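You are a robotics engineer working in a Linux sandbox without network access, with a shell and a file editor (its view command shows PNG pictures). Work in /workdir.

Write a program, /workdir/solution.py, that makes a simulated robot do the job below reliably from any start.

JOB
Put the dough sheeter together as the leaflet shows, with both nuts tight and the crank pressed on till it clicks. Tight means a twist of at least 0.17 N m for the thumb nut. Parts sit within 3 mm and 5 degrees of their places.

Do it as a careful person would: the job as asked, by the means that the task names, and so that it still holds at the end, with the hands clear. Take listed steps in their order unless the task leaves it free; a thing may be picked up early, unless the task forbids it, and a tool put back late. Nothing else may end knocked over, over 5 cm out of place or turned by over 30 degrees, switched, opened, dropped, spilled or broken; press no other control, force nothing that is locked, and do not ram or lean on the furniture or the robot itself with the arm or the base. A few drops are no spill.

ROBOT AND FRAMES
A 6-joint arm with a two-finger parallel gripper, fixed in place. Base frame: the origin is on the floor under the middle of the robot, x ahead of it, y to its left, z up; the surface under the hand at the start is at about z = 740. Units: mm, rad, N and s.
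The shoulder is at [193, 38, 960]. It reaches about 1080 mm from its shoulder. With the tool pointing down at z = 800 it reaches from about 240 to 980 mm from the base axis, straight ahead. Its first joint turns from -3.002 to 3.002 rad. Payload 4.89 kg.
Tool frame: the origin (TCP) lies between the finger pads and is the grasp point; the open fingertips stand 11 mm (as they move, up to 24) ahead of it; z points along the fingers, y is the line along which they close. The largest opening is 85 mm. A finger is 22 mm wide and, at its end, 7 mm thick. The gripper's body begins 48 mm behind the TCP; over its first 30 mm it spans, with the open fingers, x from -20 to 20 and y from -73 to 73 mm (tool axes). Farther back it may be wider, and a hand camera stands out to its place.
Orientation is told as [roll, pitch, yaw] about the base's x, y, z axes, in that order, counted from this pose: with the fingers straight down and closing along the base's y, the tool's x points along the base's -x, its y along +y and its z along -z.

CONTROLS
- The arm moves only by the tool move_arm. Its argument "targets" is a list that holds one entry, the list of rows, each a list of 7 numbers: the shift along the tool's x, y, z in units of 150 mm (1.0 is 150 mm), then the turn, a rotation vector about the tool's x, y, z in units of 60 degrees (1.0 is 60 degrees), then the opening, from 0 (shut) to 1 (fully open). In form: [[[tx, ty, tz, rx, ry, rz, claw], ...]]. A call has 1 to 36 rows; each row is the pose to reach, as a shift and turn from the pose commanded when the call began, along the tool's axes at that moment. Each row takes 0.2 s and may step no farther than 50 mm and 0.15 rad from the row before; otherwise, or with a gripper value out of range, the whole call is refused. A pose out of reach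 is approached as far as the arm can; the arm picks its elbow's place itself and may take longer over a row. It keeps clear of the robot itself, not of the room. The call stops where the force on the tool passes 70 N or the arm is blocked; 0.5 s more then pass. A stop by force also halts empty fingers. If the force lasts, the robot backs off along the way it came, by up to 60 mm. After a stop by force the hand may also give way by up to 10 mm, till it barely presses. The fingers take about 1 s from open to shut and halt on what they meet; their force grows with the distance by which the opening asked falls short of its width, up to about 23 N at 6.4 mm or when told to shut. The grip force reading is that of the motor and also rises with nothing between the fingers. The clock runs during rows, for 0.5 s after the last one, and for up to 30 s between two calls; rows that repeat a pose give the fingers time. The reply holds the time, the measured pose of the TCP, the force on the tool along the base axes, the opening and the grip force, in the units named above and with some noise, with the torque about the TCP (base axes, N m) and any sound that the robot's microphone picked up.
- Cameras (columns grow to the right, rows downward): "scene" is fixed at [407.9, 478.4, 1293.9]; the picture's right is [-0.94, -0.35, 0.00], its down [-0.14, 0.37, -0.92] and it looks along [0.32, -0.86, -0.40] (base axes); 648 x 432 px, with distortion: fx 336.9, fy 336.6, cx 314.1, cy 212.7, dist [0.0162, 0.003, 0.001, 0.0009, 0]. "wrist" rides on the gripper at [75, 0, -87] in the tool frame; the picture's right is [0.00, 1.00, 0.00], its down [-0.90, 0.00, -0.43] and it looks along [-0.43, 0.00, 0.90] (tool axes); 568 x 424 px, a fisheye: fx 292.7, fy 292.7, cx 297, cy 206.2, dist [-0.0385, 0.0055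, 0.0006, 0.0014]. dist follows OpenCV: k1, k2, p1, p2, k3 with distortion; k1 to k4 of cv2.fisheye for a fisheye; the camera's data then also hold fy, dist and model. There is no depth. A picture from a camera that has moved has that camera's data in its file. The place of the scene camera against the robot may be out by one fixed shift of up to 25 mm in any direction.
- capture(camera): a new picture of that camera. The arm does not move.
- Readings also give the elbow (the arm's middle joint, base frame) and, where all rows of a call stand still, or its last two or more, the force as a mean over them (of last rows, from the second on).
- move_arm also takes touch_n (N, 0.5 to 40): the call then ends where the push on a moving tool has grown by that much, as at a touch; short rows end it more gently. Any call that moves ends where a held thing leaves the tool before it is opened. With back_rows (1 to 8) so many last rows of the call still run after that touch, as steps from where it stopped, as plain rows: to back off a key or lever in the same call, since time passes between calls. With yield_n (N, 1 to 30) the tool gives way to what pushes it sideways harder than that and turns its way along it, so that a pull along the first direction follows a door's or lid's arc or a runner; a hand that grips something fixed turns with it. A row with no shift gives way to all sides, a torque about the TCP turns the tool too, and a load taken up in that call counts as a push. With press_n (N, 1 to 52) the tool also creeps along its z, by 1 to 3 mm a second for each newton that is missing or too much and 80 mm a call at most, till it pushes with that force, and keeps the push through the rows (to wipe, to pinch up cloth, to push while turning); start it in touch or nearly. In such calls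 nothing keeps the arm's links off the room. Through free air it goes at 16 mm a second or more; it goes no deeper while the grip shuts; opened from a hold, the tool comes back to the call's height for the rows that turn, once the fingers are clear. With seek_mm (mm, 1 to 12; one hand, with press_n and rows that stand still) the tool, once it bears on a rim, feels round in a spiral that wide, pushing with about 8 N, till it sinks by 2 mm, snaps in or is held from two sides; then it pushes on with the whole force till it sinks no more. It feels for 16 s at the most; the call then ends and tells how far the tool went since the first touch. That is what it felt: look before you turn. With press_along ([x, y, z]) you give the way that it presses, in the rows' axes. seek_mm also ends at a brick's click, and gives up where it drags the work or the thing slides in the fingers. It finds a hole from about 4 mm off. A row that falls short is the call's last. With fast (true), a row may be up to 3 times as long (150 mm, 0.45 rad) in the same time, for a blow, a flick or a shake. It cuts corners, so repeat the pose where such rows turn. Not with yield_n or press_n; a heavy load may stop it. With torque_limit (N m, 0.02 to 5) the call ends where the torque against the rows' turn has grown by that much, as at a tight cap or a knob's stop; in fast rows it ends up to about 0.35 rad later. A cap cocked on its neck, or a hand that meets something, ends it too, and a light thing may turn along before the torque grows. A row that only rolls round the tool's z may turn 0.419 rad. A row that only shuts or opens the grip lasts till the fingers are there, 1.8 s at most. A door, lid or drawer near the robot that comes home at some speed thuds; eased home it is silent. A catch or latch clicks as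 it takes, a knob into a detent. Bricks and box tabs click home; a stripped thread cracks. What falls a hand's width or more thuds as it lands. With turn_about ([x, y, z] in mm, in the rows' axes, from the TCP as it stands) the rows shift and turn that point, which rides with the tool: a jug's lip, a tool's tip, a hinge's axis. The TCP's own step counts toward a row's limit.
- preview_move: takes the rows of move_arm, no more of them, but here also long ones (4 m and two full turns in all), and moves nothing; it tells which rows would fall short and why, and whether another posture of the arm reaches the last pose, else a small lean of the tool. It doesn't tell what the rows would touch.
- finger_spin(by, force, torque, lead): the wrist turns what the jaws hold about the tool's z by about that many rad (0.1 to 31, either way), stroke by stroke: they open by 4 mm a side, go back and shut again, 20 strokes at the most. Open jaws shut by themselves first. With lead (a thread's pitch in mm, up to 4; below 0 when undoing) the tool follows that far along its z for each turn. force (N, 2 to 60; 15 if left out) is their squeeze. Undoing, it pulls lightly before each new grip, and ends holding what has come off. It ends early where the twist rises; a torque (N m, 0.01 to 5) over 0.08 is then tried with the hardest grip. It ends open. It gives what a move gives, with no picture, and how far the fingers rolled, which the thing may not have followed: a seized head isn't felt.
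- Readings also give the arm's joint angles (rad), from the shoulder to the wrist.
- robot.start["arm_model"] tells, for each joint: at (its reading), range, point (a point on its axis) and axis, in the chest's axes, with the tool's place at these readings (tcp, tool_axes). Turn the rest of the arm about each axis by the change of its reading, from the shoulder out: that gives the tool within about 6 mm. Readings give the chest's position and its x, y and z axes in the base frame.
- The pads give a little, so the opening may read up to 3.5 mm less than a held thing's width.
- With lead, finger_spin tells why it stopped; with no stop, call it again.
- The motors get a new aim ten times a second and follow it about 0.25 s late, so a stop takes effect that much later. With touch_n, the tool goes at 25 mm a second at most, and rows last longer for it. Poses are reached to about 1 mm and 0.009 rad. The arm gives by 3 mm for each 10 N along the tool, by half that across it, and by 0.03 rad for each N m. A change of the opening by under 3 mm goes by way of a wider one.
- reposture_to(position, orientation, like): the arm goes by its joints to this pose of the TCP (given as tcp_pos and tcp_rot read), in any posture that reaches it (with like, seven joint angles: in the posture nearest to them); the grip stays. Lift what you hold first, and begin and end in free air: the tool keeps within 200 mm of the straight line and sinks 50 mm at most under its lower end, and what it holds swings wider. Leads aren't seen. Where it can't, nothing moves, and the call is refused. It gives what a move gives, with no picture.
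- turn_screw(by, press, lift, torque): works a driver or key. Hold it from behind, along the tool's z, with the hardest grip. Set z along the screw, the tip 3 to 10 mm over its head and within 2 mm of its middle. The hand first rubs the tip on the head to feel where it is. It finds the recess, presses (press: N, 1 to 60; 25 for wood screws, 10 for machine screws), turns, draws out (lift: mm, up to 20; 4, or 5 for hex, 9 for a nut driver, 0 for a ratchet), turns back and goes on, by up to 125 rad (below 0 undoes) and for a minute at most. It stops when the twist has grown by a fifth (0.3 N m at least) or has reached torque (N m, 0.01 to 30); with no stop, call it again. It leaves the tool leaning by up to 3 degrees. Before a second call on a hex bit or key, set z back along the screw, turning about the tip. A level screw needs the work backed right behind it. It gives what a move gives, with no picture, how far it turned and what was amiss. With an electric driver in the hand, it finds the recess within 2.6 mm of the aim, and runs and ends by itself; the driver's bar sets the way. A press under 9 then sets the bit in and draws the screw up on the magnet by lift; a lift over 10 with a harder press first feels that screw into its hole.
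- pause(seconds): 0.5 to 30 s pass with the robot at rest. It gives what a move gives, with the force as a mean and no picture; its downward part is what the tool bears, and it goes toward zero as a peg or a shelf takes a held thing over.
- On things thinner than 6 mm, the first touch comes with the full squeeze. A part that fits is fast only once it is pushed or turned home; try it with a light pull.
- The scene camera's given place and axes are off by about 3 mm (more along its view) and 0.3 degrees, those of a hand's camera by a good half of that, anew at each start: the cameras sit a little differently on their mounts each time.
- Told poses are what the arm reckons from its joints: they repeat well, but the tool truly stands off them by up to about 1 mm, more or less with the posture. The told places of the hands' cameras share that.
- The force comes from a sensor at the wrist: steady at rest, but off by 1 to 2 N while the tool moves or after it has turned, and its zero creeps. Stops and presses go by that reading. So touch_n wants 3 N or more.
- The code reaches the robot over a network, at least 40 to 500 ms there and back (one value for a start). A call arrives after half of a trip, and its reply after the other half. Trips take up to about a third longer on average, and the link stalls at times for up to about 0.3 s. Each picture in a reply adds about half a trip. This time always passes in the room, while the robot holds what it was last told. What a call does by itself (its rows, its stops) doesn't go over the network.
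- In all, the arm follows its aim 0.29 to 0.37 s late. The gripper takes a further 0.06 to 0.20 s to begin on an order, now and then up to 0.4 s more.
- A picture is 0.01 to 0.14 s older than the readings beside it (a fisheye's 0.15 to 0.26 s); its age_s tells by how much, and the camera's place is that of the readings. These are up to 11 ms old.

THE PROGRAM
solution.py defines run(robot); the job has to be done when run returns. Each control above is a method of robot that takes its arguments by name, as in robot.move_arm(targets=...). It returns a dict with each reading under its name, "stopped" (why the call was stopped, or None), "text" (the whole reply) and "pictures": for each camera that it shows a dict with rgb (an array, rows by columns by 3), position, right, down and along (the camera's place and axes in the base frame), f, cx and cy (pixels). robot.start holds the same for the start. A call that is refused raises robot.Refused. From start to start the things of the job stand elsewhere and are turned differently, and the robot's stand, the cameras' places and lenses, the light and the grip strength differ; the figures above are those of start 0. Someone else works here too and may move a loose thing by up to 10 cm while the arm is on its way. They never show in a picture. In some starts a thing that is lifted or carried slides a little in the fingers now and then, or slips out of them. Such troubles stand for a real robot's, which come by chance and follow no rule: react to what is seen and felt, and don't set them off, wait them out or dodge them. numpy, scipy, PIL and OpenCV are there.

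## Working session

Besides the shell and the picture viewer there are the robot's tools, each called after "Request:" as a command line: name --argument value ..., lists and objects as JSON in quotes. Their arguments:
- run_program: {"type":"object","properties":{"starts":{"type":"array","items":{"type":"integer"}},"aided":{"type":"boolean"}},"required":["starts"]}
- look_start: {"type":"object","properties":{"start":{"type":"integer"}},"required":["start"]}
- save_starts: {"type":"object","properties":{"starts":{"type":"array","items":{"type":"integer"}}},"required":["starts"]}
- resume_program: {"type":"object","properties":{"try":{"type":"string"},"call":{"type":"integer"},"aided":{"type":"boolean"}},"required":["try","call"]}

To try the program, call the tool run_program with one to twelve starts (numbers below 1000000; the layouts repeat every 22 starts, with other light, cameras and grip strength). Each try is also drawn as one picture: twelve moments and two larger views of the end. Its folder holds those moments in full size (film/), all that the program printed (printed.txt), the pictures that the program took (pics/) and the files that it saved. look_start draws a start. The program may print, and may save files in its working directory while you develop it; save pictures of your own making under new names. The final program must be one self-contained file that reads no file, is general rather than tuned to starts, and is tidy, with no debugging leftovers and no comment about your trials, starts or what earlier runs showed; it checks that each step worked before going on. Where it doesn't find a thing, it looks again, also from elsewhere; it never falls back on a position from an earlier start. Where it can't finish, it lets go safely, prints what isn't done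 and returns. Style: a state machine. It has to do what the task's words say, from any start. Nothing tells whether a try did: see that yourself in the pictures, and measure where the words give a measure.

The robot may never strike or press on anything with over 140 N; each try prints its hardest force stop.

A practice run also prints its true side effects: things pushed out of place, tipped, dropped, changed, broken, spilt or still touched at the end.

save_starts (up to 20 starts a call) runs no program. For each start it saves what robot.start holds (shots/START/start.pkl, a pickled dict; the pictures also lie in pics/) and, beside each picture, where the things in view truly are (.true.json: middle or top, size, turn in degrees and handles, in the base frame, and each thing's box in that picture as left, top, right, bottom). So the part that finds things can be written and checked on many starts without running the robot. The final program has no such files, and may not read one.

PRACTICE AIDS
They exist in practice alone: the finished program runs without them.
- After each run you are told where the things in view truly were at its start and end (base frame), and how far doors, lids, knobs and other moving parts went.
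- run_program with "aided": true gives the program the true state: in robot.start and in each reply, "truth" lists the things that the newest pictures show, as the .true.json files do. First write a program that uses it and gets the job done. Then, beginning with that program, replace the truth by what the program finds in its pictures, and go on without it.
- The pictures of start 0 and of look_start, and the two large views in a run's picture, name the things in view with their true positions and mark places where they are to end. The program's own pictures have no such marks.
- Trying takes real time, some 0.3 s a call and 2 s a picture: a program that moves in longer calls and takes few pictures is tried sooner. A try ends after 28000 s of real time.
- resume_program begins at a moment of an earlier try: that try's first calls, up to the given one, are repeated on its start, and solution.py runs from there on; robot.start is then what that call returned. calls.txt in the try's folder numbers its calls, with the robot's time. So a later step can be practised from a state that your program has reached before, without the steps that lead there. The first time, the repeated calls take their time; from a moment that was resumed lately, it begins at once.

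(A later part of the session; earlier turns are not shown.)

```bash
cd /workdir/dev; wc -l src/*.py; cat src/2_things.py
```

```text
  200 src/1_geometry.py
  266 src/2_things.py
  309 src/3_vision.py
  162 src/4_arm.py
  204 src/5_room.py
  162 src/6_planner.py
  410 src/7_job.py
    3 src/8_run.py
   91 src/9_dev.py
 1807 total
# ------------------------------------------------------------------------------------- the things

TABLE_TOP = 740.0
CRADLE_HEIGHT = 34


@dataclass(eq=False)
class Grip:
    tool: np.ndarray  # the tool's pose in the part's axes
    width: float
    cost: float
    spare: bool = False  # whether it only serves to move the part about on the table


@dataclass(eq=False)
class Kind:
    """What is known of a kind of thing before it is seen."""
    name: str
    colour: str
    shape: Shape
    symmetries: list = field(default_factory=lambda: [SAME])
    pinches: tuple = ()  # (closing axis, width, point between the pads, fingertips' reach beyond it, cost)
    toppled: tuple = ()  # the turns that it can rest in, other than upright
    spare_pinches: tuple = ()
    tipping: tuple = ()  # turns from which it drops upright, if the fingers can't lay it down so
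    rolls: bool = False
    stand: Shape = None  # what it is delivered on, in its own axes
    patch: Boxes = None  # where to look for its colour, if not all over
    mark: tuple = None  # (colour, points) that tell its ends apart
    travel: float = 0.0  # how far it goes in its guides before it is seated
    fall: float = 0.0  # how much of that it may slide by itself, where the hand can't follow
    drift: float = 0.0  # how far it goes toward the back as it does so
    steepest: float = 47.0  # how far the hand may lean at its seat

    @cached_property
    def rests(self):
        """Its poses over a point of the table; the first is the one it is delivered in."""
        lowest = (self.stand or self.shape).corners[:, 2].min()
        return [shift(-lowest * Z), *map(self.grounded, self.toppled)]

    def grounded(self, way):
        """Its pose, turned in this way, with its middle over a point of the table."""
        return shift(-np.r_[apply(way, self.shape.middle)[:2], apply(way, self.shape.corners)[:, 2].min()]) @ way

    @cached_property
    def alike(self):
        """The motions that leave it as it is: its symmetries, about its middle."""
        return [about(shift(self.shape.middle), way) for way in self.symmetries]

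    def reversible(self, rest):
        """Whether, resting so, it looks the same end for end."""
        return any(np.allclose((turn(Z, 180) @ rest)[:3, :3], (rest @ way)[:3, :3]) for way in self.symmetries)

    @cached_property
    def grips(self):
        """Each pinch from every side on which the hand is clear of the part itself."""
        grips = []
        for pinch, sign in itertools.product([*self.pinches, *self.spare_pinches], (1, -1)):
            axis, width, point, reach, cost = pinch
            for angle in range(0, 360, 15):
                along = apply(turn(axis, angle), np.roll(axis, 1))
                tool = shift(point + (reach - fingertip(width)) * along)
                tool[:3, :3] = np.c_[np.cross(sign * axis, along), sign * axis, along]
                if hand(width + 4).at(tool).gap(self.shape.hull) > 1:
                    grips.append(Grip(tool, width, cost, any(pinch is spare for spare in self.spare_pinches)))
        return grips


def mirrored(*boxes):
    """The boxes and their mirror images in x."""
    return [(sign * box[0], sign * box[1], *box[2:]) for box in boxes for sign in (1, -1)]


def fourfold(x0, x1, y0, y1, z0, z1):
    """The box and its mirror images in x and y."""
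    return mirrored((x0, x1, y0, y1, z0, z1), (x0, x1, -y0, -y1, z0, z1))


def rectangle(x0, x1, y0, y1, z):
    corners = [(x0, y0, z), (x1, y0, z), (x1, y1, z), (x0, y1, z)]
    return list(zip(corners, corners[1:] + corners[:1]))


def turns(axis, step):
    return [turn(axis, angle) for angle in range(0, 360, step)]


def both_ways(poses):
    return [turn(Z, angle) @ pose for angle in (0, 180) for pose in poses]


def table_kind(name, colour, height):
    deck = height - 12
    shape = Shape([*mirrored((74, 78, -28.75, 28.75, 0, height)), (-74, 74, -28.75, 28.75, deck - 8, deck)], spacing=3)
    pinches = [(Y, 58, (x, 0, deck - 4), 16, abs(x) / 10) for x in (0, 12, -12)]
    by_a_leg = [(X, 4, (x, y, 18), 4, 3) for x in (76, -76) for y in (14, -14)]
    return Kind(name, colour, shape, turns(Z, 180), pinches, (turn(X, 90), turn(X, 180)), by_a_leg, travel=10)


def block_kind(name, colour, height, grooves, depth, travel, fall):
    shape = Shape([(-12, 12, -14.4, 14.4, 0, height), *fourfold(6.75, 12, 14.4, 21, 0, height)],
                  holes=[((-12, 0, z), (12, 0, z), 6.3) for z in grooves],
                  lines=[((-12, y, z), (12, y, z)) for z in grooves for y in (-6.3, 6.3)], spacing=1.5)
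    middle = (0, 0, height / 2)
    pinches = [(X, 24, (0, 0, height - 7), depth - 7, 0), (X, 24, middle, 5, 1), (Y, 42, middle, 5, 1),
               (Y, 42, (0, 0, height - 7), 4, 2), (Z, height, middle, 5, 1)]
    toppled = [turn(Y, 90), turn(X, 90)]
    if len(grooves) == 2:
        return Kind(name, colour, shape, both_ways(turns(X, 180)), pinches, toppled, travel=travel, fall=fall)
    return Kind(name, colour, shape, turns(Z, 180), pinches, [*toppled, turn(X, 180)],
                [(X, 24, (0, 0, 7), 4, 1), (Y, 42, (0, 0, 7), 4, 1)], travel=travel, fall=fall)


def roller_kind(name, shaft_end, bare, **seating):
    shape = Shape(cylinders=[((-85, 0, 0), (85, 0, 0), 20.1), ((-116, 0, 0), (-85, 0, 0), 6),
                             ((85, 0, 0), (shaft_end, 0, 0), 6)], spacing=3)
    cradle = Shape([(-114, 114, -38, 38, -CRADLE_HEIGHT, -24), *mirrored((94, 106, -9, 9, -24, 0))])
    symmetries = turns(X, 5) if shaft_end > 116 else both_ways(turns(X, 5))
    kind = Kind(name, "pale", shape, symmetries, toppled=[SAME], rolls=True, stand=cradle,
                mark=("grey", [(x, 0, 0) for x in bare]), **seating)
    kind.grips = [Grip(shift((x, 0, fingertip(40) - reach)) @ way, 40, cost + abs(x) / 6)
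                  for reach, cost in ((13, 0), (8, 1)) for x in (0, 12, -12) for way in both_ways([turn(X, 180)])]
    return kind


def fingertip(opening):
    """How far the fingertips stand ahead of the TCP."""
    return float(np.interp(opening, (25, 40, 60, 85), (24, 23, 19, 11)))


@lru_cache
def hand(opening):
    """The gripper and its camera in the tool's axes."""
    tip, inner = fingertip(opening), opening / 2
    boxes = [(-20, 20, -38, 38, -96, -48), (-38, 38, -38, 38, -200, -90),
             (62, 100, -16, 16, -122, -85), (-58, 62, -18, 18, -135, -82)]
    for sign in (1, -1):
        boxes += [(-11, 11, sign * inner, sign * (inner + 7), tip - 38, tip),
                  (-11, 11, sign * inner, sign * (inner + 13), tip - 45, tip - 8),
                  (-19.5, 19.5, sign * max(inner - 8, 9), sign * (inner + 32), tip - 62, tip - 42),
                  (-19.5, 19.5, sign * 9, sign * (63 + opening / 8.5), -96, tip - 55)]
    return Boxes.between(boxes)


UPRIGHT_X, STUD_Y = 99, -29
FRAME = Kind("frame", "teal", Shape(
    [(-115, 115, -100, 100, 1, 13), *mirrored((93, 105, -42, 42, 13, 60)), *fourfold(93, 105, 15.2, 42, 60, 148)],
    cylinders=[((x, y, 148), (x, y, top), 3) for x in (UPRIGHT_X, -UPRIGHT_X)
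               for y, top in ((STUD_Y, 170), (-STUD_Y, 163))],
    lines=rectangle(-45, 45, -97, -85, 14.5),
    smooth=[*mirrored((87, 92.9, 23, 34, 112, 147)), *fourfold(71, 82, 23, 89, 13, 22), (-84, 84, -23, 23, 0, 19)],
    spacing=3), mark=("yellow", [(x, -91, 14) for x in (-35, -12, 12, 35)]))
LEAFLET_LEAN = shift(2 * Z) @ turn(X, -29)
LEAFLET = Kind("leaflet", "pale", Shape([(-210, 210, 0, 1, 0, 297)], spacing=8),
               patch=Boxes.between((-210, 210, 0, 120, 0, 2)).at(inverse(LEAFLET_LEAN)),
               stand=Shape([(-220, 220, -8, 150, 0, 310)]))
LEAFLET.rests = [LEAFLET_LEAN]

FLOUR_PAN = Kind(
    "flour pan", "pale",
    Shape([(-80, 80, -19, 19, 0, 3)], lines=rectangle(-80, 80, -19, 19, 22) + rectangle(-77, 77, -16, 16, 22),
          smooth=[*mirrored((77, 80, -19, 19, 3, 22)), *fourfold(0, 77, 16, 19, 3, 22)], spacing=3),
    turns(Z, 180),
    [(Y, 38, (x, 0, 15), 6, abs(x) / 10) for x in (0, 14, -14)] + [(Z, 22, (0, 0, 11), 0, 2)],
    [turn(X, 90), turn(X, 180)], [(Y, 38, (50, 0, 14), 6, 3), (Y, 38, (56, 0, 10), 0, 4)],
    tipping=[turn(X, 50), turn(X, -50), turn(Y, -60)],
    patch=Boxes.between((-80, 80, -19, 19, 0, 22)), travel=5)
TAKE_OFF_TABLE = table_kind("take-off table", "orange", 64)
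FEED_TABLE = table_kind("feed table", "blue", 98)
BED_BLOCK = block_kind("bed block", "pale", 22, grooves=[22], depth=11, travel=88, fall=10)
GAP_BLOCK = block_kind("gap block", "green", 43, grooves=[0, 43], depth=18, travel=66, fall=0)
TOP_BLOCK = block_kind("top block", "red", 21, grooves=[0], depth=9, travel=23, fall=10)
DRIVE_ROLLER = roller_kind("drive roller", 150, bare=(124, 130, 136, 142), travel=72, fall=12, drift=2.5, steepest=62)
PLAIN_ROLLER = roller_kind("plain roller", 116, bare=(-109, -102, 102, 109), travel=29, fall=0)
FINGER_GUARD = Kind(
    "finger guard", "yellow", Shape([(-91.7, 91.7, -2, 2, 0, 29.8), (-24.7, 24.7, -5.9, 5.9, 24, 51.8)], spacing=3),
    turns(Z, 180),
    [(Y, 12, (0, 0, 42), 7, 0), (X, 50, (0, 0, 43), 3, 2), *((X, 50, (0, y, 42), 0, 3) for y in (4, -4))],
    [turn(X, 90)], stand=Shape([(-85, 85, -18, 18, -10, 0), *mirrored((54, 66, -9, 9, 0, 10))]), travel=33)
CAP_BAR = Kind(
    "cap bar", "pale",
    Shape([(-12, 12, -42, 42, 0, 12)], holes=[((0, y, 0), (0, y, 12), 3.7) for y in (STUD_Y, -STUD_Y)], spacing=1.5),
    both_ways(turns(Y, 180)),
    [(X, 24, (0, 0, 7), 5, 0), (X, 24, (0, 0, 7), 2.5, 0.5), (X, 24, (0, 0, 9), 0, 1.5), (Z, 12, (0, 0, 6), 0, 1)],
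    [turn(Y, 90)], [(X, 24, (0, 30, 8), 3, 2), (X, 24, (0, 34, 9), 0, 3), (Z, 12, (5, 30, 6), 3, 2)],
    tipping=[turn(Y, 50), turn(Y, -50)], travel=22)
THUMB_NUT = Kind(
    "thumb nut", "yellow",
    Shape(cylinders=[((0, 0, 5), (0, 0, 16), 11.4), ((0, 0, 0), (0, 0, 5), 7)],
          holes=[((0, 0, 0), (0, 0, 16), 3.4)], spacing=1.5),
    turns(Z, 15), [(Y, 23, (0, 0, 10), 6, 0), (Y, 23, (0, 0, 11), 2, 1)], [turn(X, 180), turn(Y, 90)],
    [*((Y, 23, (0, 0, 5), reach, 1) for reach in (2, 4.5)), (Z, 16, (0, 0, 8), 2, 3)], travel=10, steepest=3)
CRANK = Kind(
    "crank", "dark",
    Shape([(0, 62, -8, 8, 2, 14)], cylinders=[((0, 0, 0), (0, 0, 24), 12.9)],
          rounded=[((55.3, 0, 19), (55.3, 0, 67), 10.9)]),
    pinches=[(Y, 26, (0, 0, 14), 5, 0)],
    spare_pinches=[*((axis, 22, (55.3, 0, 48), 7, 1) for axis in (X, Y)), (Z, 12, (28, 0, 8), 7, 2),
                   (Z, 24, (0, 0, 12), 7, 3), (Z, 65, (55.3, 0, 34.5), 7, 3)],
    toppled=[turn(X, 90), turn(X, -90)], patch=Boxes.between([(-12, 12, -12, 12, 0, 24), (0, 46, -8, 8, 2, 14)]),
    travel=20, steepest=62)


@dataclass(eq=False)
class Step:
    """One part of the leaflet and its seat, in the frame's axes."""
    name: str
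    kind: Kind
    seat: np.ndarray


def one(kind, seat):
    return [Step(kind.name, kind, seat)]


def pair(kind, x, y, z):
    return [Step(f"left {kind.name}", kind, shift((-x, y, z))), Step(f"right {kind.name}", kind, shift((x, y, z)))]


BLOCK_X = UPRIGHT_X + 0.3  # a hair outward in their play, to pass the rollers' ends
STEPS = [*one(FLOUR_PAN, shift((0, 0, 14))),
         *one(TAKE_OFF_TABLE, shift((0, -56, 14))),
         *one(FEED_TABLE, shift((0, 56, 14))),
         *pair(BED_BLOCK, BLOCK_X, 0, 60),
         *one(DRIVE_ROLLER, shift((0, 0, 82))),
         *pair(GAP_BLOCK, BLOCK_X, 0, 82),
         *one(PLAIN_ROLLER, shift((0, 0, 125))),
         *one(FINGER_GUARD, shift((0, 28.5, 116))),
         *pair(TOP_BLOCK, BLOCK_X, 0, 125),
         *pair(CAP_BAR, UPRIGHT_X, 0, 148),
         *pair(THUMB_NUT, UPRIGHT_X, STUD_Y, 160),
         *one(CRANK, shift((130, 0, 82)) @ turn(Y, 90))]


@dataclass(eq=False)
class Thing:
    """A thing of the room, as last seen."""
    kind: Kind
    pose: np.ndarray
    score: float = 0.0
    handled: bool = False
    upset: bool = False  # whether it has fallen or been knocked, so that it may rest in any way

    @property
    def middle(self):
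        return apply(self.pose, self.kind.shape.middle)

    @property
    def corners(self):
        return apply(self.pose, self.kind.shape.corners)

    @property
    def top(self):
        return np.r_[self.middle[:2], self.corners[:, 2].max()]

    @property
    def hull(self):
        return self.kind.shape.hull.at(self.pose)

    def hides(self, points, eye):
        rays, sight, local = points - eye, self.middle - eye, inverse(self.pose)
        if np.all(sight @ sight - (rays @ sight) ** 2 / (rays ** 2).sum(1) > self.kind.shape.radius ** 2):
            return np.zeros(len(points), bool)
        return self.kind.shape.hides(apply(local, points), apply(local, eye), margin=0.3)
```

```bash
cd /workdir/dev; cat src/6_planner.py; cat t46.py; cat t47.py; sed -n 1,80p t44.py
```

```text
# --------------------------------------------------------------------------------------- planning

BACK_OFF = 45  # how far from a grip the hand stands before and after it


def clearance(tool, body, obstacles):
    """The least gap between the obstacles and the arm with the body that it carries (in the tool's axes)."""
    links = arm_links(tool)
    return Boxes.joined([links, body.at(tool)]).gap(obstacles) if links else -np.inf


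def in_the_open(tool, body, obstacles):
    """The pose if the way up from it is free, else one to its side from which it is."""
    def least_gap(aside):
        way = straight(tool, aside, 8) + straight(aside, shift(160 * Z) @ aside, 8)
        return min(body.at(pose).gap(obstacles, 8) for pose in way)

    sides = (shift(apply(heading, distance * X)) @ tool for distance in (20, 40, 70) for heading in turns(Z, 45))
    return tool if least_gap(tool) > 0.5 else max(filter(arm_links, sides), key=least_gap, default=tool)


def route(start, goal, body, obstacles):
    """A way up, over and down to the goal, no higher than is needed to pass over everything."""
    ends = [(pose, body.at(pose).lattice((-1, 1))[..., 2].min()) for pose in (start, goal)]
    for height in TABLE_TOP + np.arange(50, 340, 10):
        up, over = (within_reach(shift(max(0, height - bottom) * Z) @ pose) for pose, bottom in ends)
        across = swing(up, over)
        if all(clearance(pose, body, obstacles) > 16 for pose in [up, *across]):
            break
    return [*straight(start, up), *across, *straight(over, goal)]


@dataclass
class Hold:
    """The hand on a part at one place."""
    cost: float
    tool: np.ndarray
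    part: np.ndarray
    opening: float  # of the fingers, as they come or go
    fall: float = 0.0  # how far short of that place the hand has to stop


def cheapest(options):
    return min(filter(None, options), key=lambda option: option.cost, default=None)


def hold_at(grip, poses, obstacles, steepest=70, plays=(16, 9, 5), most_fall=0.0):
    """The best way to have this grip on a part that is at any one of the poses, or None."""
    def strain(tool):
        return lean(tool) / 20 + abs(yaw_and_lean(tool)[0] - bearing(origin(tool))[0]) / 200

    def gaps(tool, shut, opened):
        yield clearance(tool, shut, obstacles)
        for way in (0, BACK_OFF / 2, BACK_OFF):
            yield clearance(tool @ shift(-way * Z), opened, obstacles)
        yield clearance(shift(20 * Z) @ tool, shut, obstacles)
        for height in (45, 90):
            yield clearance(within_reach(shift(height * Z) @ tool @ shift(-BACK_OFF * Z)), opened, obstacles)

    best = None
    ways = [(strain(pose @ grip.tool), pose) for pose in poses if lean(pose @ grip.tool) <= steepest]
    for (cost, pose), fall, play in itertools.product(sorted(ways, key=lambda way: way[0]),
                                                      np.arange(0, most_fall + 0.1), plays):
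        cost += fall / 2 + 8 / play
        if best and cost >= best.cost:
            continue
        tool = shift(fall * Z) @ pose @ grip.tool
        if all(gap > 1.2 for gap in gaps(tool, hand(grip.width), hand(grip.width + play))):
            best = Hold(cost, tool, pose, grip.width + play, fall)
    return best


def hold_in_seat(kind, grip, seat, obstacles, leeway=0):
    poses = [] if grip.spare else [seat @ shift(-kind.drift * Y) @ way for way in kind.alike]
    return hold_at(grip, poses, obstacles, kind.steepest + leeway, (9, 5), kind.fall)


@dataclass
class Plan:
    cost: float
    grip: Grip
    pick: Hold
    put: Hold
    final: bool  # whether the part goes to its seat, or to the table for a new grip


def stopovers(thing, room, tipping=False):
    """The poses in which the thing could be set down: on its stand, or in a free spot."""
    kind, spot = thing.kind, shift(room.free_spot(thing))
    rests = [kind.grounded(way) for way in (SAME, *(kind.tipping if tipping and kind.tipping else kind.toppled))]
    on_stand = []
    if kind.stand:
        on_stand = [room.homes[kind] @ way for way in kind.alike[::1 + len(kind.alike) // 24] if kind in room.homes]
        rests = [] if on_stand and kind.rolls else rests[1:]
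    poses = [spot @ heading @ rest for rest in rests for heading in turns(Z, 45)]
    solids = Boxes.joined(room.solids(thing))
    return on_stand + [pose for pose in poses if kind.shape.hull.at(pose).gap(solids) > 8]


def plan_moves(thing, seat, room):
    """The first pick and put on the cheapest way to the seat, with new grips on the table if need be."""
    kind, obstacles = thing.kind, room.obstacles(thing)
    picks = {grip: hold_at(grip, [thing.pose @ way for way in kind.alike], obstacles) for grip in kind.grips}
    picks = {grip: pick for grip, pick in picks.items() if pick}
    puts = {grip: hold_in_seat(kind, grip, seat, obstacles) for grip in picks}
    direct = cheapest(Plan(grip.cost + picks[grip].cost + put.cost, grip, picks[grip], put, True)
                      for grip, put in puts.items() if put)
    if direct or not picks:
        return direct

    stops = [{grip: hold_at(grip, [pose], obstacles, 62, (16,)) for grip in kind.grips}
             for pose in stopovers(thing, room)]
    puts = {grip: hold_in_seat(kind, grip, seat, obstacles) for grip in kind.grips}
    to_go = {grip: grip.cost + put.cost for grip, put in puts.items() if put}
    for _ in range(3):
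        options = []
        for holds in stops:
            onward = [hold.cost + to_go[grip] for grip, hold in holds.items() if hold and grip in to_go]
            options += [(grip, hold, grip.cost + hold.cost + min(onward)) for grip, hold in holds.items()
                        if hold and onward]
        relay = cheapest(Plan(picks[grip].cost + cost, grip, picks[grip], put, False)
                         for grip, put, cost in options if grip in picks)
        if relay:
            return relay
        for grip, _, cost in options:
            to_go[grip] = min(cost, to_go.get(grip, np.inf))
    return None


def plan_clearing(thing, room):
    """A pick and put that sets the thing down in a free spot, by any grip that there is room for."""
    kind, obstacles = thing.kind, room.obstacles(thing)
    stops, poses = stopovers(thing, room, tipping=True), [thing.pose @ way for way in kind.alike]
    upright = [pose for pose in stops if pose[2, 2] > 0.99]
    for slants in ([SAME], [turn(Y, angle) for angle in (-6, -3, 3, 6)],
                   [turn(Y, angle) @ turn(X, roll) for angle in (-5, 0, 5) for roll in (-7, 7)]):
        plans = []
        for square, slant in itertools.product(kind.grips, slants):
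            grip = Grip(square.tool @ about(shift((fingertip(square.width) - 6) * Z), slant), square.width, square.cost)
            pick = hold_at(grip, poses, obstacles)
            put = pick and (hold_at(grip, upright, obstacles, 62) or hold_at(grip, stops, obstacles, 62))
            plans.append(put and Plan(grip.cost + pick.cost + put.cost, grip, pick, put, False))
        if any(plans):
            return cheapest(plans)
    return None


def in_sight(thing, tool, room, camera):
    return not any(other.hides(thing.top[None], origin(tool @ camera.mount))[0] for other in room.things(thing))


def viewpoints(thing, room, camera, slants, sides, distances):
    """Those poses of the tool that are free and show the thing, from so far off the vertical and to the side."""
    obstacles = room.obstacles(floor=room.tallest_loose())
    for slant, side, distance in itertools.product(slants, sides, distances):
        facing = turn(Z, bearing(thing.middle)[0] + side) @ turn(Y, -slant)
        eye = thing.middle + apply(facing, distance * Z)
        tool = shift(eye) @ facing @ turn(Y, 10) @ DOWN @ shift(-origin(camera.mount))
        if clearance(tool, hand(WIDEST), obstacles) > 20 and in_sight(thing, tool, room, camera):
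            yield tool


from t44 import *
for r,step,after,state in [CASES[i] for i in (0,1,5,7,8)]:
    n=first(r,step,after,state); j=load_job(rundir(r)+'/state_%03d_%s.pkl'%(n,state)); t=j.part; room=j.room; k=t.kind
    if 'pan' in step: print(room.find_again(t,[pic(r,q,j.arm.camera) for q in [q for q in picnums(r) if q<=n][-3:]]),six(inverse(room.frame.pose)@t.pose))
    picks=[g for g in k.grips if hold_at(g,[t.pose@w for w in k.alike],room.obstacles(t))]
    p=plan_moves(t,room.seat(j.step),room) or plan_clearing(t,room)
    print(r,len(picks),p and (round(lean(p.pick.tool)),round(lean(p.put.tool)),p.grip.width,p.put.part[2,2].round(2)),room.free_spot(t),t.middle,[(x.kind.name,round(x.hull.gap(t.hull,99))) for x in room.things(t) if x.hull.gap(t.hull,99)<20])
j=load_job(rundir('032_start57')+'/state_250_carry.pkl'); j.arm.reply={'gripper_width':24}
print(origin(inverse(j.room.frame.pose)@in_the_open(j.arm.aim,j.body(),j.room.obstacles())))
c=0;t0=time.time();fs=glob.glob('/workdir/runs/03[01]*/state_*_carry.pkl')
for f in fs:
    j=load_job(f); j.arm.reply={'gripper_width':j.plan.grip.width}
    if in_the_open(j.arm.aim,j.body(),j.room.obstacles()) is not j.arm.aim: print(f,j.step.name)
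print(len(fs),time.time()-t0)
from t44 import *
def gs(g): return (g.width,*np.round(origin(g.tool)+fingertip(g.width)*g.tool[:3,2]).astype(int).tolist(),round(np.degrees(np.arctan2(g.tool[0,2],-g.tool[2,2]))))
for r,step,after,state in [CASES[i] for i in (0,1)]:
    n=first(r,step,after,state); j=load_job(rundir(r)+'/state_%03d_%s.pkl'%(n,state)); t=j.part; room=j.room; k=t.kind; obs=room.obstacles(t)
    picks=[g for g in k.grips if hold_at(g,[t.pose@w for w in k.alike],obs)]
    print(sorted({gs(g) for g in picks if not g.spare or 'pan' in step}))
    st=stopovers(t,room,'pan' in step)
    print(' put',sorted({gs(g) for g in k.grips if hold_at(g,[p for p in st if (abs(p[2,2]-.5)<.01 if 'pan' in step else p[2,2]>.99)],obs,62) and ('pan' not in step or g.cost==4)}))
    print(' seat',sorted({gs(g) for g in k.grips if hold_in_seat(k,g,room.seat(j.step),obs)})[:3])
from dv import *
import re
def first(r,step,after,state):
    L=[l for l in open(rundir(r)+'/log.txt') if re.match('[A-Z]',l)]
    i=next(i for i,l in enumerate(L) if l.startswith('TROUBLE') and after in l and step in L[i-1])
    l=[l for l in L[:i] if l.startswith(state.upper())][-1]
    return int(re.search(r'call (\d+)',l)[1])
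CASES=[('032_start85','left thumb','no way','prepare'),('032_start61','pan','no way','prepare'),('032_start62','left cap','no way','prepare'),('032_start56','left gap','go down','prepare'),('032_start56','left gap','go down','insert'),
 ('032_start57','right cap','no way','prepare'),('032_start58','left bed','get hold','prepare'),('032_start74','right thumb','no way','prepare'),('032_start75','left cap','no way','prepare')]
if __name__=='__main__':
    ims=[]
    for r,step,after,state in CASES:
        n=first(r,step,after,state); j=load_job(rundir(r)+'/state_%03d_%s.pkl'%(n,state)); k=[k for k in picnums(r) if k<=n][-2 if state=='prepare' else -1]
        print(r,n,k,six(inverse(j.room.frame.pose)@j.part.pose@shift(j.part.kind.shape.middle)))
        ims.append(overlay(pic(r,k,j.arm.camera),[j.part]+j.room.things(j.part),half=130,sc=1.8,label=f'{r} {k}'))
    grid(ims,3)
```

```bash
cd /workdir/dev; cat src/7_job.py src/8_run.py
```

```text
# ---------------------------------------------------------------------------------------- the job

HOVER = 18  # how far over its guides a part is held for the last look
THREAD = 5.7  # how far a nut has to be screwed down
PITCH = 1.0
NUT_TORQUE = 0.25  # N m; 0.17 are asked for
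FIRM = (0.5, 0.1, 0.3, 0.1, 0.1, 0.1)  # how far a part may be off in a firm grip; z is the line of closing
SLID = (3, 3, 0.3, 0.2, 0.2, 4)  # and in one that it has slid in
MOST_SETBACKS = 9  # for each step; a new grip on the table counts as one


class Assembly:
    """The job as a state machine. Each state is a method that returns the next state."""

    def __init__(self, robot):
        self.arm, self.room = Arm(robot), Room()
        self.step = STEPS[0]
        self.part = self.plan = None
        self.in_hand = None  # the held part's pose in the tool's axes
        self.tried_again = False  # with the present grip
        self.setbacks = Counter()
        self.flaws = []

    def run(self, state):
        while state:
            try:
                state = state()
            except Trouble as trouble:
                state = self.after(trouble)

    def after(self, trouble):
        print(f"{self.step.name}: {trouble}")
        self.setbacks[self.step] += 1
        return self.recover if self.setbacks[self.step] <= MOST_SETBACKS + 2 else self.finish

    # helpers

    def to_do(self):
        return [step for step in STEPS if step not in self.room.fitted]

    def laden(self):
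        return self.in_hand is not None and self.arm.width > 1.5

    def holding(self):
        """Whether the fingers are as far apart as the planned grip has them."""
        return self.laden() and -4 < self.arm.width - self.plan.grip.width < 2

    def body(self):
        """The hand and what it holds, in the tool's axes."""
        load = [] if self.in_hand is None else [self.part.kind.shape.hull.at(self.in_hand)]
        return Boxes.joined([hand(max(self.arm.width, self.arm.opening)), *load])

    def travel(self, goal):
        self.arm.go(route(self.arm.aim, goal, self.body(), self.room.obstacles(floor=self.room.tallest_loose())))

    def picture_from(self, tool):
        if tool is not self.arm.aim:
            self.travel(tool)
        return self.arm.picture()

    def sweep(self):
        """Pictures from high above, to the left and to the right for as far as the table goes."""
        pictures, first = [], bearing(origin(self.arm.tool))[0] + 9 * (self.setbacks[self.step] % 3)
        stations = [(580, 12), (815, 0)]
        for side, start in ((1, first), (-1, first - 23)):
            for direction in np.unique(np.clip(start + 23 * side * np.arange(6), -90, 90))[::side]:
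                ahead = Chart(at_bearing(direction, 720, 0), 90)
                if pictures and sum(ahead.share(c, pictures, TABLE_TOP) for c in ("wood", FRAME.colour)).mean() < 0.2:
                    break
                for distance, tilt in stations:
                    tool = shift(at_bearing(direction, distance, TABLE_TOP + 330)) @ turn(Z, direction) @ turn(Y, tilt)
                    pictures.append(self.picture_from(within_reach(tool @ DOWN)))
                stations.reverse()
        return pictures

    def pictures_round(self, thing, angles, nearest):
        """Pictures of a thing from so far off the vertical and to the side, where the arm gets there."""
        views = [next(viewpoints(thing, self.room, self.arm.camera, [slant, slant - 12], [side, side - 35, side + 35],
                                 nearest + np.array([0, 30, 70, 130])), None) for slant, side in angles]
        return [self.picture_from(view) for view in views if view is not None] or [self.arm.picture()]

    def way_out(self):
        return self.room.seat(self.step)[:3, 2] if self.plan.final else Z

    def goal(self, height):
        """The tool's pose that holds the part so far short of where it is to go."""
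        return shift(height * self.way_out()) @ self.plan.put.part @ inverse(self.in_hand)

    def height(self):
        """How far the part in the hand is short of where it is to go."""
        return (origin(self.arm.tool) - origin(self.goal(0))) @ self.way_out()

    def look_at_hand(self, picture):
        """Sees how the part sits in the fingers; tells whether it has slid."""
        kind, pictures, others = self.part.kind, [picture], self.room.things()
        pads = self.arm.tool @ shift((fingertip(self.arm.width) - 8) * Z) @ turn(X, 90)
        firm = fit(kind.shape, self.arm.tool @ self.in_hand, pictures, FIRM, others, pads, (5, 4, 3, 2, 2))
        poses = [firm] + [fit(kind.shape, guess, pictures, SLID, others, pads, (6, 4, 3, 2, 2))
                          for guess in (firm, *edge_guesses(kind.shape, firm, pictures, pads, 25, 3))]
        scores = [likeness(kind, pose, pictures, others) + 0.08 * (pose is firm) - 0.004 * sum(apart(firm, pose))
                  for pose in poses]
        if not self.holding() or max(scores) < 0.7 * SEEN:
            raise Trouble("it has slid far in the fingers")
        self.part.pose = poses[np.argmax(scores)]
        self.in_hand = inverse(self.arm.tool) @ self.part.pose
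        distance, angle = apart(firm, self.part.pose)
        return distance > 1.5 or angle > 2.5

    def present_grip(self):
        return Grip(inverse(self.in_hand), self.plan.grip.width, 0)

    def off_seat(self, pose):
        """How far the part's middle is from its place at this pose, in the seat's axes."""
        middle = self.part.kind.shape.middle
        return apply(inverse(self.room.seat(self.step)) @ pose, middle) - middle

    def in_guides(self, pose):
        return self.part.kind is self.step.kind and norm(self.off_seat(pose)[:2]) < 10

    def draw_out(self):
        """Draws the held part out of its guides; tells whether it was in or over them."""
        pose = self.arm.tool @ self.in_hand
        if self.in_guides(pose):
            way = (self.part.kind.travel + HOVER - self.off_seat(pose)[2]) * self.room.seat(self.step)[:3, 2]
            self.arm.move(shift(way) @ self.arm.aim, 5)
        return self.in_guides(pose)

    def is_fast(self):
        """Tries the held part with a light pull, and eases it back by half of the way that it came."""
        start = self.arm.aim
        fast = self.arm.feel(shift(8 * self.way_out()) @ start, 4, 0.5) and self.holding()
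        self.arm.move(partway(start, self.arm.aim, 0.4))
        return fast

    # states

    def survey(self):
        """Finds the frame, sets the camera right by it and finds the loose parts."""
        self.arm.opening = WIDEST
        room, pictures = self.room, self.sweep()
        room.find_frame(pictures)
        near = self.pictures_round(room.frame, ((12, -140), (35, -80), (0, -20), (40, 10), (35, 80), (12, 130)), 250)
        room.calibrate(near)
        room.find_loose(pictures + near)
        return self.choose

    def search(self):
        """Looks all over the table for what is missing; from the second time on, however it may lie."""
        self.arm.opening = WIDEST
        self.room.find_loose(self.sweep())
        for thing in self.room.missing:
            thing.upset |= thing.kind is self.step.kind
        return self.choose

    def choose(self):
        """Takes up the leaflet's next step."""
        if not self.to_do() or self.setbacks[self.to_do()[0]] > MOST_SETBACKS:
            return self.finish
        self.step = self.to_do()[0]
        parts = [thing for thing in self.room.loose if thing.kind is self.step.kind]
        if not parts:
            raise Trouble("it wasn't found")
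        seat = origin(self.room.seat(self.step))
        self.part = min(parts, key=lambda thing: (not thing.handled, norm(thing.middle - seat)))
        return self.locate

    def locate(self):
        """Looks where the part and its neighbours are now; from the second view on, however it may lie."""
        views = viewpoints(self.part, self.room, self.arm.camera, (10, 22, 35), (0, 60, -60), (300, 380))
        self.arm.opening = WIDEST
        for view in itertools.islice(views, 0, 5, 2):
            picture = self.picture_from(view)
            if self.room.find_again(self.part, [picture]):
                self.room.refresh(picture, self.part.middle, self.part)
                return self.examine if self.part.upset else self.prepare
            self.part.upset = True
        self.room.note_missing(self.part)
        raise Trouble("it isn't where it was")

    def examine(self):
        """Looks from several sides how a fallen part lies."""
        if not self.room.find_again(self.part, self.pictures_round(self.part, ((32, -75), (25, 0), (32, 75)), 210)):
            self.room.note_missing(self.part)
            raise Trouble("it can't be made out")
        return self.prepare

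    def prepare(self):
        """Plans the grip and the way to the seat."""
        self.plan = plan_moves(self.part, self.room.seat(self.step), self.room)
        self.setbacks[self.step] += not (self.plan and self.plan.final)
        if self.plan:
            return self.reach
        return self.nudge if self.in_guides(self.part.pose) else self.make_room

    def make_room(self):
        """Plans to move the part or a neighbour to a free spot."""
        gaps = {thing: thing.hull.gap(self.part.hull, 99) for thing in self.room.loose}
        for thing in sorted(gaps, key=gaps.get):
            if gaps[thing] < 70 and (thing.upset or not (thing.kind.stand or thing.handled)):
                self.plan = plan_clearing(thing, self.room)
                if self.plan:
                    self.part = thing
                    return self.reach
        raise Trouble("there is no way to grip it")

    def nudge(self):
        """Strokes a part that has come to rest beside its seat into it, with the shut fingertips."""
        frame, obstacles, shut = self.room.frame, self.room.obstacles(self.part), hand(0)
        aside = frame.pose[:3, :3] @ (self.off_seat(self.part.pose) * (1, 1, 0))
        place = shift(self.part.top + aside + (fingertip(0) - 8) * Z - origin(frame.pose)) @ frame.pose
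        tool = max((place @ way @ DOWN for way in turns(Z, 90)), key=lambda tool: clearance(tool, shut, obstacles))
        if clearance(tool, shut, obstacles) < 1:
            raise Trouble("there is no way to get at it")
        self.arm.opening = 0
        self.travel(shift(25 * Z) @ tool)
        if self.arm.feel(tool, 4, 1):
            self.arm.follow(straight(self.arm.aim, shift(-1.5 * aside) @ self.arm.aim, 1), press_n=6)
        self.arm.move(shift(BACK_OFF * Z) @ self.arm.aim, 10)
        self.arm.set_opening(WIDEST)
        self.room.loose.remove(self.part)
        return self.verify

    def reach(self):
        """Has a close look at the part and puts the open fingers round it."""
        pick, kind, others = self.plan.pick, self.part.kind, self.room.things(self.part)
        self.arm.opening = pick.opening
        pictures = [self.picture_from(pick.tool @ shift(-BACK_OFF * Z))]
        seen = best_fit(kind, [pick.part], pictures, others, 2, ON_TABLE / 8)
        if seen.score < 0.8 * SEEN:
            self.part.upset |= self.setbacks[self.step] > 1
            raise Trouble("it has been moved")
        self.part.pose = seen.pose
        tool = seen.pose @ self.plan.grip.tool
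        if self.arm.follow(straight(tool @ shift(-BACK_OFF * Z), tool, 4), touch_n=6):
            self.arm.move(tool @ shift(-BACK_OFF * Z))
            raise Trouble("the fingers met something")
        return self.grasp

    def grasp(self):
        self.in_hand = inverse(self.plan.grip.tool)
        self.arm.set_opening(0)
        self.part.handled, self.part.upset = True, not self.holding()
        if self.part.upset:
            self.in_hand = None
            self.arm.set_opening(self.plan.pick.opening)
            self.arm.move(self.arm.aim @ shift(-BACK_OFF * Z))
            raise Trouble("the fingers didn't get hold of it")
        self.room.loose.remove(self.part)
        self.tried_again = False
        if not self.draw_out():
            lifted = shift(20 * Z) @ self.arm.aim
            self.arm.move(lifted, 6)
            aside = in_the_open(lifted, self.body(), self.room.obstacles())
            if aside is not lifted:
                self.arm.move(aside, 6)
        return self.carry

    def carry(self):
        self.travel(self.goal(HOVER + self.plan.final * self.part.kind.travel))
        return self.align if self.plan.final else self.set_down

    def align(self):
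        """Looks how the part sits in the fingers and where exactly its guides are."""
        kind, frame, picture = self.part.kind, self.room.frame, self.arm.picture()
        if self.look_at_hand(picture):
            put = hold_in_seat(kind, self.present_grip(), self.room.seat(self.step), self.room.obstacles(), 15)
            if not put or apart(put.tool, self.arm.tool)[1] > 15:
                raise Trouble("it has slid in the fingers")
            self.plan.put = put
        seen = fit(FRAME.shape, frame.pose, [picture], (0.5, 0.5, 0.05, 0, 0, 0.05),
                   [self.part, *self.room.things(frame)], shift(origin(self.goal(0))))
        self.plan.put.part = seen @ inverse(frame.pose) @ self.plan.put.part
        frame.pose = seen
        return self.screw if kind is THUMB_NUT else self.press_on if kind is CRANK else self.insert

    def set_down(self):
        self.arm.feel(self.goal(-6), 3, 1.5)
        return self.release

    def lower(self):
        """Lowers the part onto whatever is below and lets go of it there."""
        self.arm.feel(shift((self.room.height - self.arm.aim[2, 3]) * Z) @ self.arm.aim, 3, 3)
        self.arm.set_opening(self.plan.grip.width + 12)
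        self.part.pose, self.in_hand = self.arm.tool @ self.in_hand, None
        self.room.note_fallen(self.part)
        self.arm.move(self.arm.aim @ shift(-BACK_OFF * Z), 10)
        return self.choose

    def insert(self):
        """Feels the part into its guides and down to its seat."""
        travel, fall = self.part.kind.travel, self.plan.put.fall
        heights = [*np.arange(travel + 4, travel - 5, -1.5), *np.arange(travel - 5, fall + 3, -4),
                   *np.arange(min(travel - 5, fall + 3), fall or -2, -1.5), fall or -2]
        self.arm.move(self.goal(travel + 6))
        self.arm.follow(map(self.goal, heights), touch_n=5)
        caught_at = np.inf
        while self.holding() and fall + 1.5 < self.height() < caught_at - 5:
            caught_at = self.height()
            self.arm.press(-Z, 9, 3, seek_mm=3)
        if not self.holding() or self.height() > fall + 3:
            raise Trouble("it didn't go down to its seat")
        if self.part.kind.rolls:  # leave the same room for the blocks at both of its ends
            across = self.room.frame.pose[:3, 0]
            self.arm.move(shift(across * (across @ (origin(self.goal(0)) - origin(self.arm.aim)))) @ self.arm.aim)
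        return self.release

    def screw(self):
        """Sets the nut on the tip of its stud and starts the thread."""
        self.arm.move(self.goal(THUMB_NUT.travel + 5))
        self.arm.feel(self.goal(0), 3, 1)
        if self.holding() and self.height() > THREAD + 1.5:
            self.arm.press(-Z, 8, 3, seek_mm=3)
        if not self.holding() or abs(self.height() - THREAD) > 2.8:
            raise Trouble("it didn't go onto its stud")
        squarely = shift(THREAD * Z) @ self.plan.put.part @ self.plan.grip.tool
        if max(apart(self.arm.tool, squarely)) > 1.4:
            self.arm.set_opening(self.plan.put.opening + 4)
            self.arm.move(squarely)
            self.arm.set_opening(0)
            self.in_hand = inverse(self.plan.grip.tool)
        self.arm.follow([self.arm.aim @ turn(Z, angle) for angle in range(10, 100, 10)], press_n=5)
        return self.tighten

    def tighten(self):
        """Turns the nut down, stroke by stroke, till it is tight."""
        for _ in range(6):
            if "torque asked" in self.arm.call("finger_spin", by=25, torque=NUT_TORQUE, lead=PITCH):
                return self.release
            if self.height() < -2.5:
                break
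        self.flaws.append(f"the {self.step.name} isn't tight")
        return self.release

    def press_on(self):
        """Pushes the crank onto the splined shaft till it clicks."""
        self.arm.move(self.goal(CRANK.travel + 6))
        self.arm.feel(self.goal(-5), 5, 1)
        for force in (10, 15, 20):
            if self.holding() and not self.arm.clicked:
                on_rim = {"seek_mm": 3} if self.height() > CRANK.travel - 7 else {}
                self.arm.press(-self.way_out(), force, 8, **on_rim)
        if not self.arm.clicked and not (self.holding() and self.height() < 3 and self.is_fast()):
            raise Trouble("it didn't click")
        return self.release

    def release(self):
        self.arm.set_opening(self.plan.put.opening)
        self.part.pose, self.in_hand = self.plan.put.part, None
        if not self.plan.final:
            self.part.upset = self.plan.put.part[2, :3] @ self.plan.pick.part[2, :3] < 0.9  # turned over
            self.room.loose.append(self.part)
        self.arm.move(self.arm.aim @ shift(-BACK_OFF * Z), 10)
        return self.verify if self.plan.final else self.choose

    def verify(self):
        """Looks whether the part sits in its place."""
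        seat = self.part.pose = self.room.seat(self.step)
        views = [self.arm.aim] if in_sight(self.part, self.arm.aim, self.room, self.arm.camera) else []
        views += viewpoints(self.part, self.room, self.arm.camera, (35, 22), (70, -70, 0), [270])
        pictures, pose, enough = [], None, min(len(views), 2 if self.setbacks[self.step] else 1)
        for view in views[:3]:
            pictures.append(self.picture_from(view))
            pose = self.room.find_in_guides(self.step, pictures)
            if pose is not None and np.less(apart(pose, seat), (2.7, 4.5)).all() and len(pictures) >= enough:
                self.room.fitted[self.step] = self.part
                return self.choose
        if pose is None:
            self.room.note_fallen(self.part)
        else:
            self.part.pose = pose
            self.room.loose.append(self.part)
        raise Trouble("it isn't in its place")

    def recover(self):
        """A part that is still held gets one more try and is then set down; one that is lost is looked for."""
        if self.laden():
            if self.draw_out() and self.plan.final and not self.tried_again:
                self.tried_again = True
                return self.align
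            grip = self.present_grip()
            put = hold_at(grip, stopovers(self.part, self.room), self.room.obstacles(), 62)
            if not put:
                return self.lower
            self.plan = Plan(put.cost, grip, self.plan.pick, put, False)
            return self.carry
        if self.in_hand is not None:
            self.part.pose, self.in_hand = self.arm.tool @ self.in_hand, None
            if self.in_guides(self.part.pose):
                self.arm.move(self.arm.aim @ shift(-BACK_OFF * Z), 10)
                self.arm.set_opening(WIDEST)
                return self.verify
            self.room.note_fallen(self.part)
        if self.setbacks[self.step] > MOST_SETBACKS:
            return self.finish
        if not self.room.loose and not self.room.fitted:
            return self.survey
        return self.search if self.room.missing else self.choose

    def finish(self):
        """Frees the hand, takes it clear and says what isn't done."""
        try:
            if self.laden():
                self.lower()
            self.arm.move(within_reach(shift(max(0, TABLE_TOP + 300 - self.arm.aim[2, 3]) * Z) @ self.arm.aim))
        except Trouble as trouble:
            self.flaws.append(f"the hand isn't clear ({trouble})")
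        self.flaws += [f"the {step.name} isn't in its place" for step in self.to_do()]
        print(f"Not done: {'; '.join(self.flaws)}." if self.flaws else "The dough sheeter is put together.")


def run(robot):
    job = Assembly(robot)
    job.run(job.survey)
```

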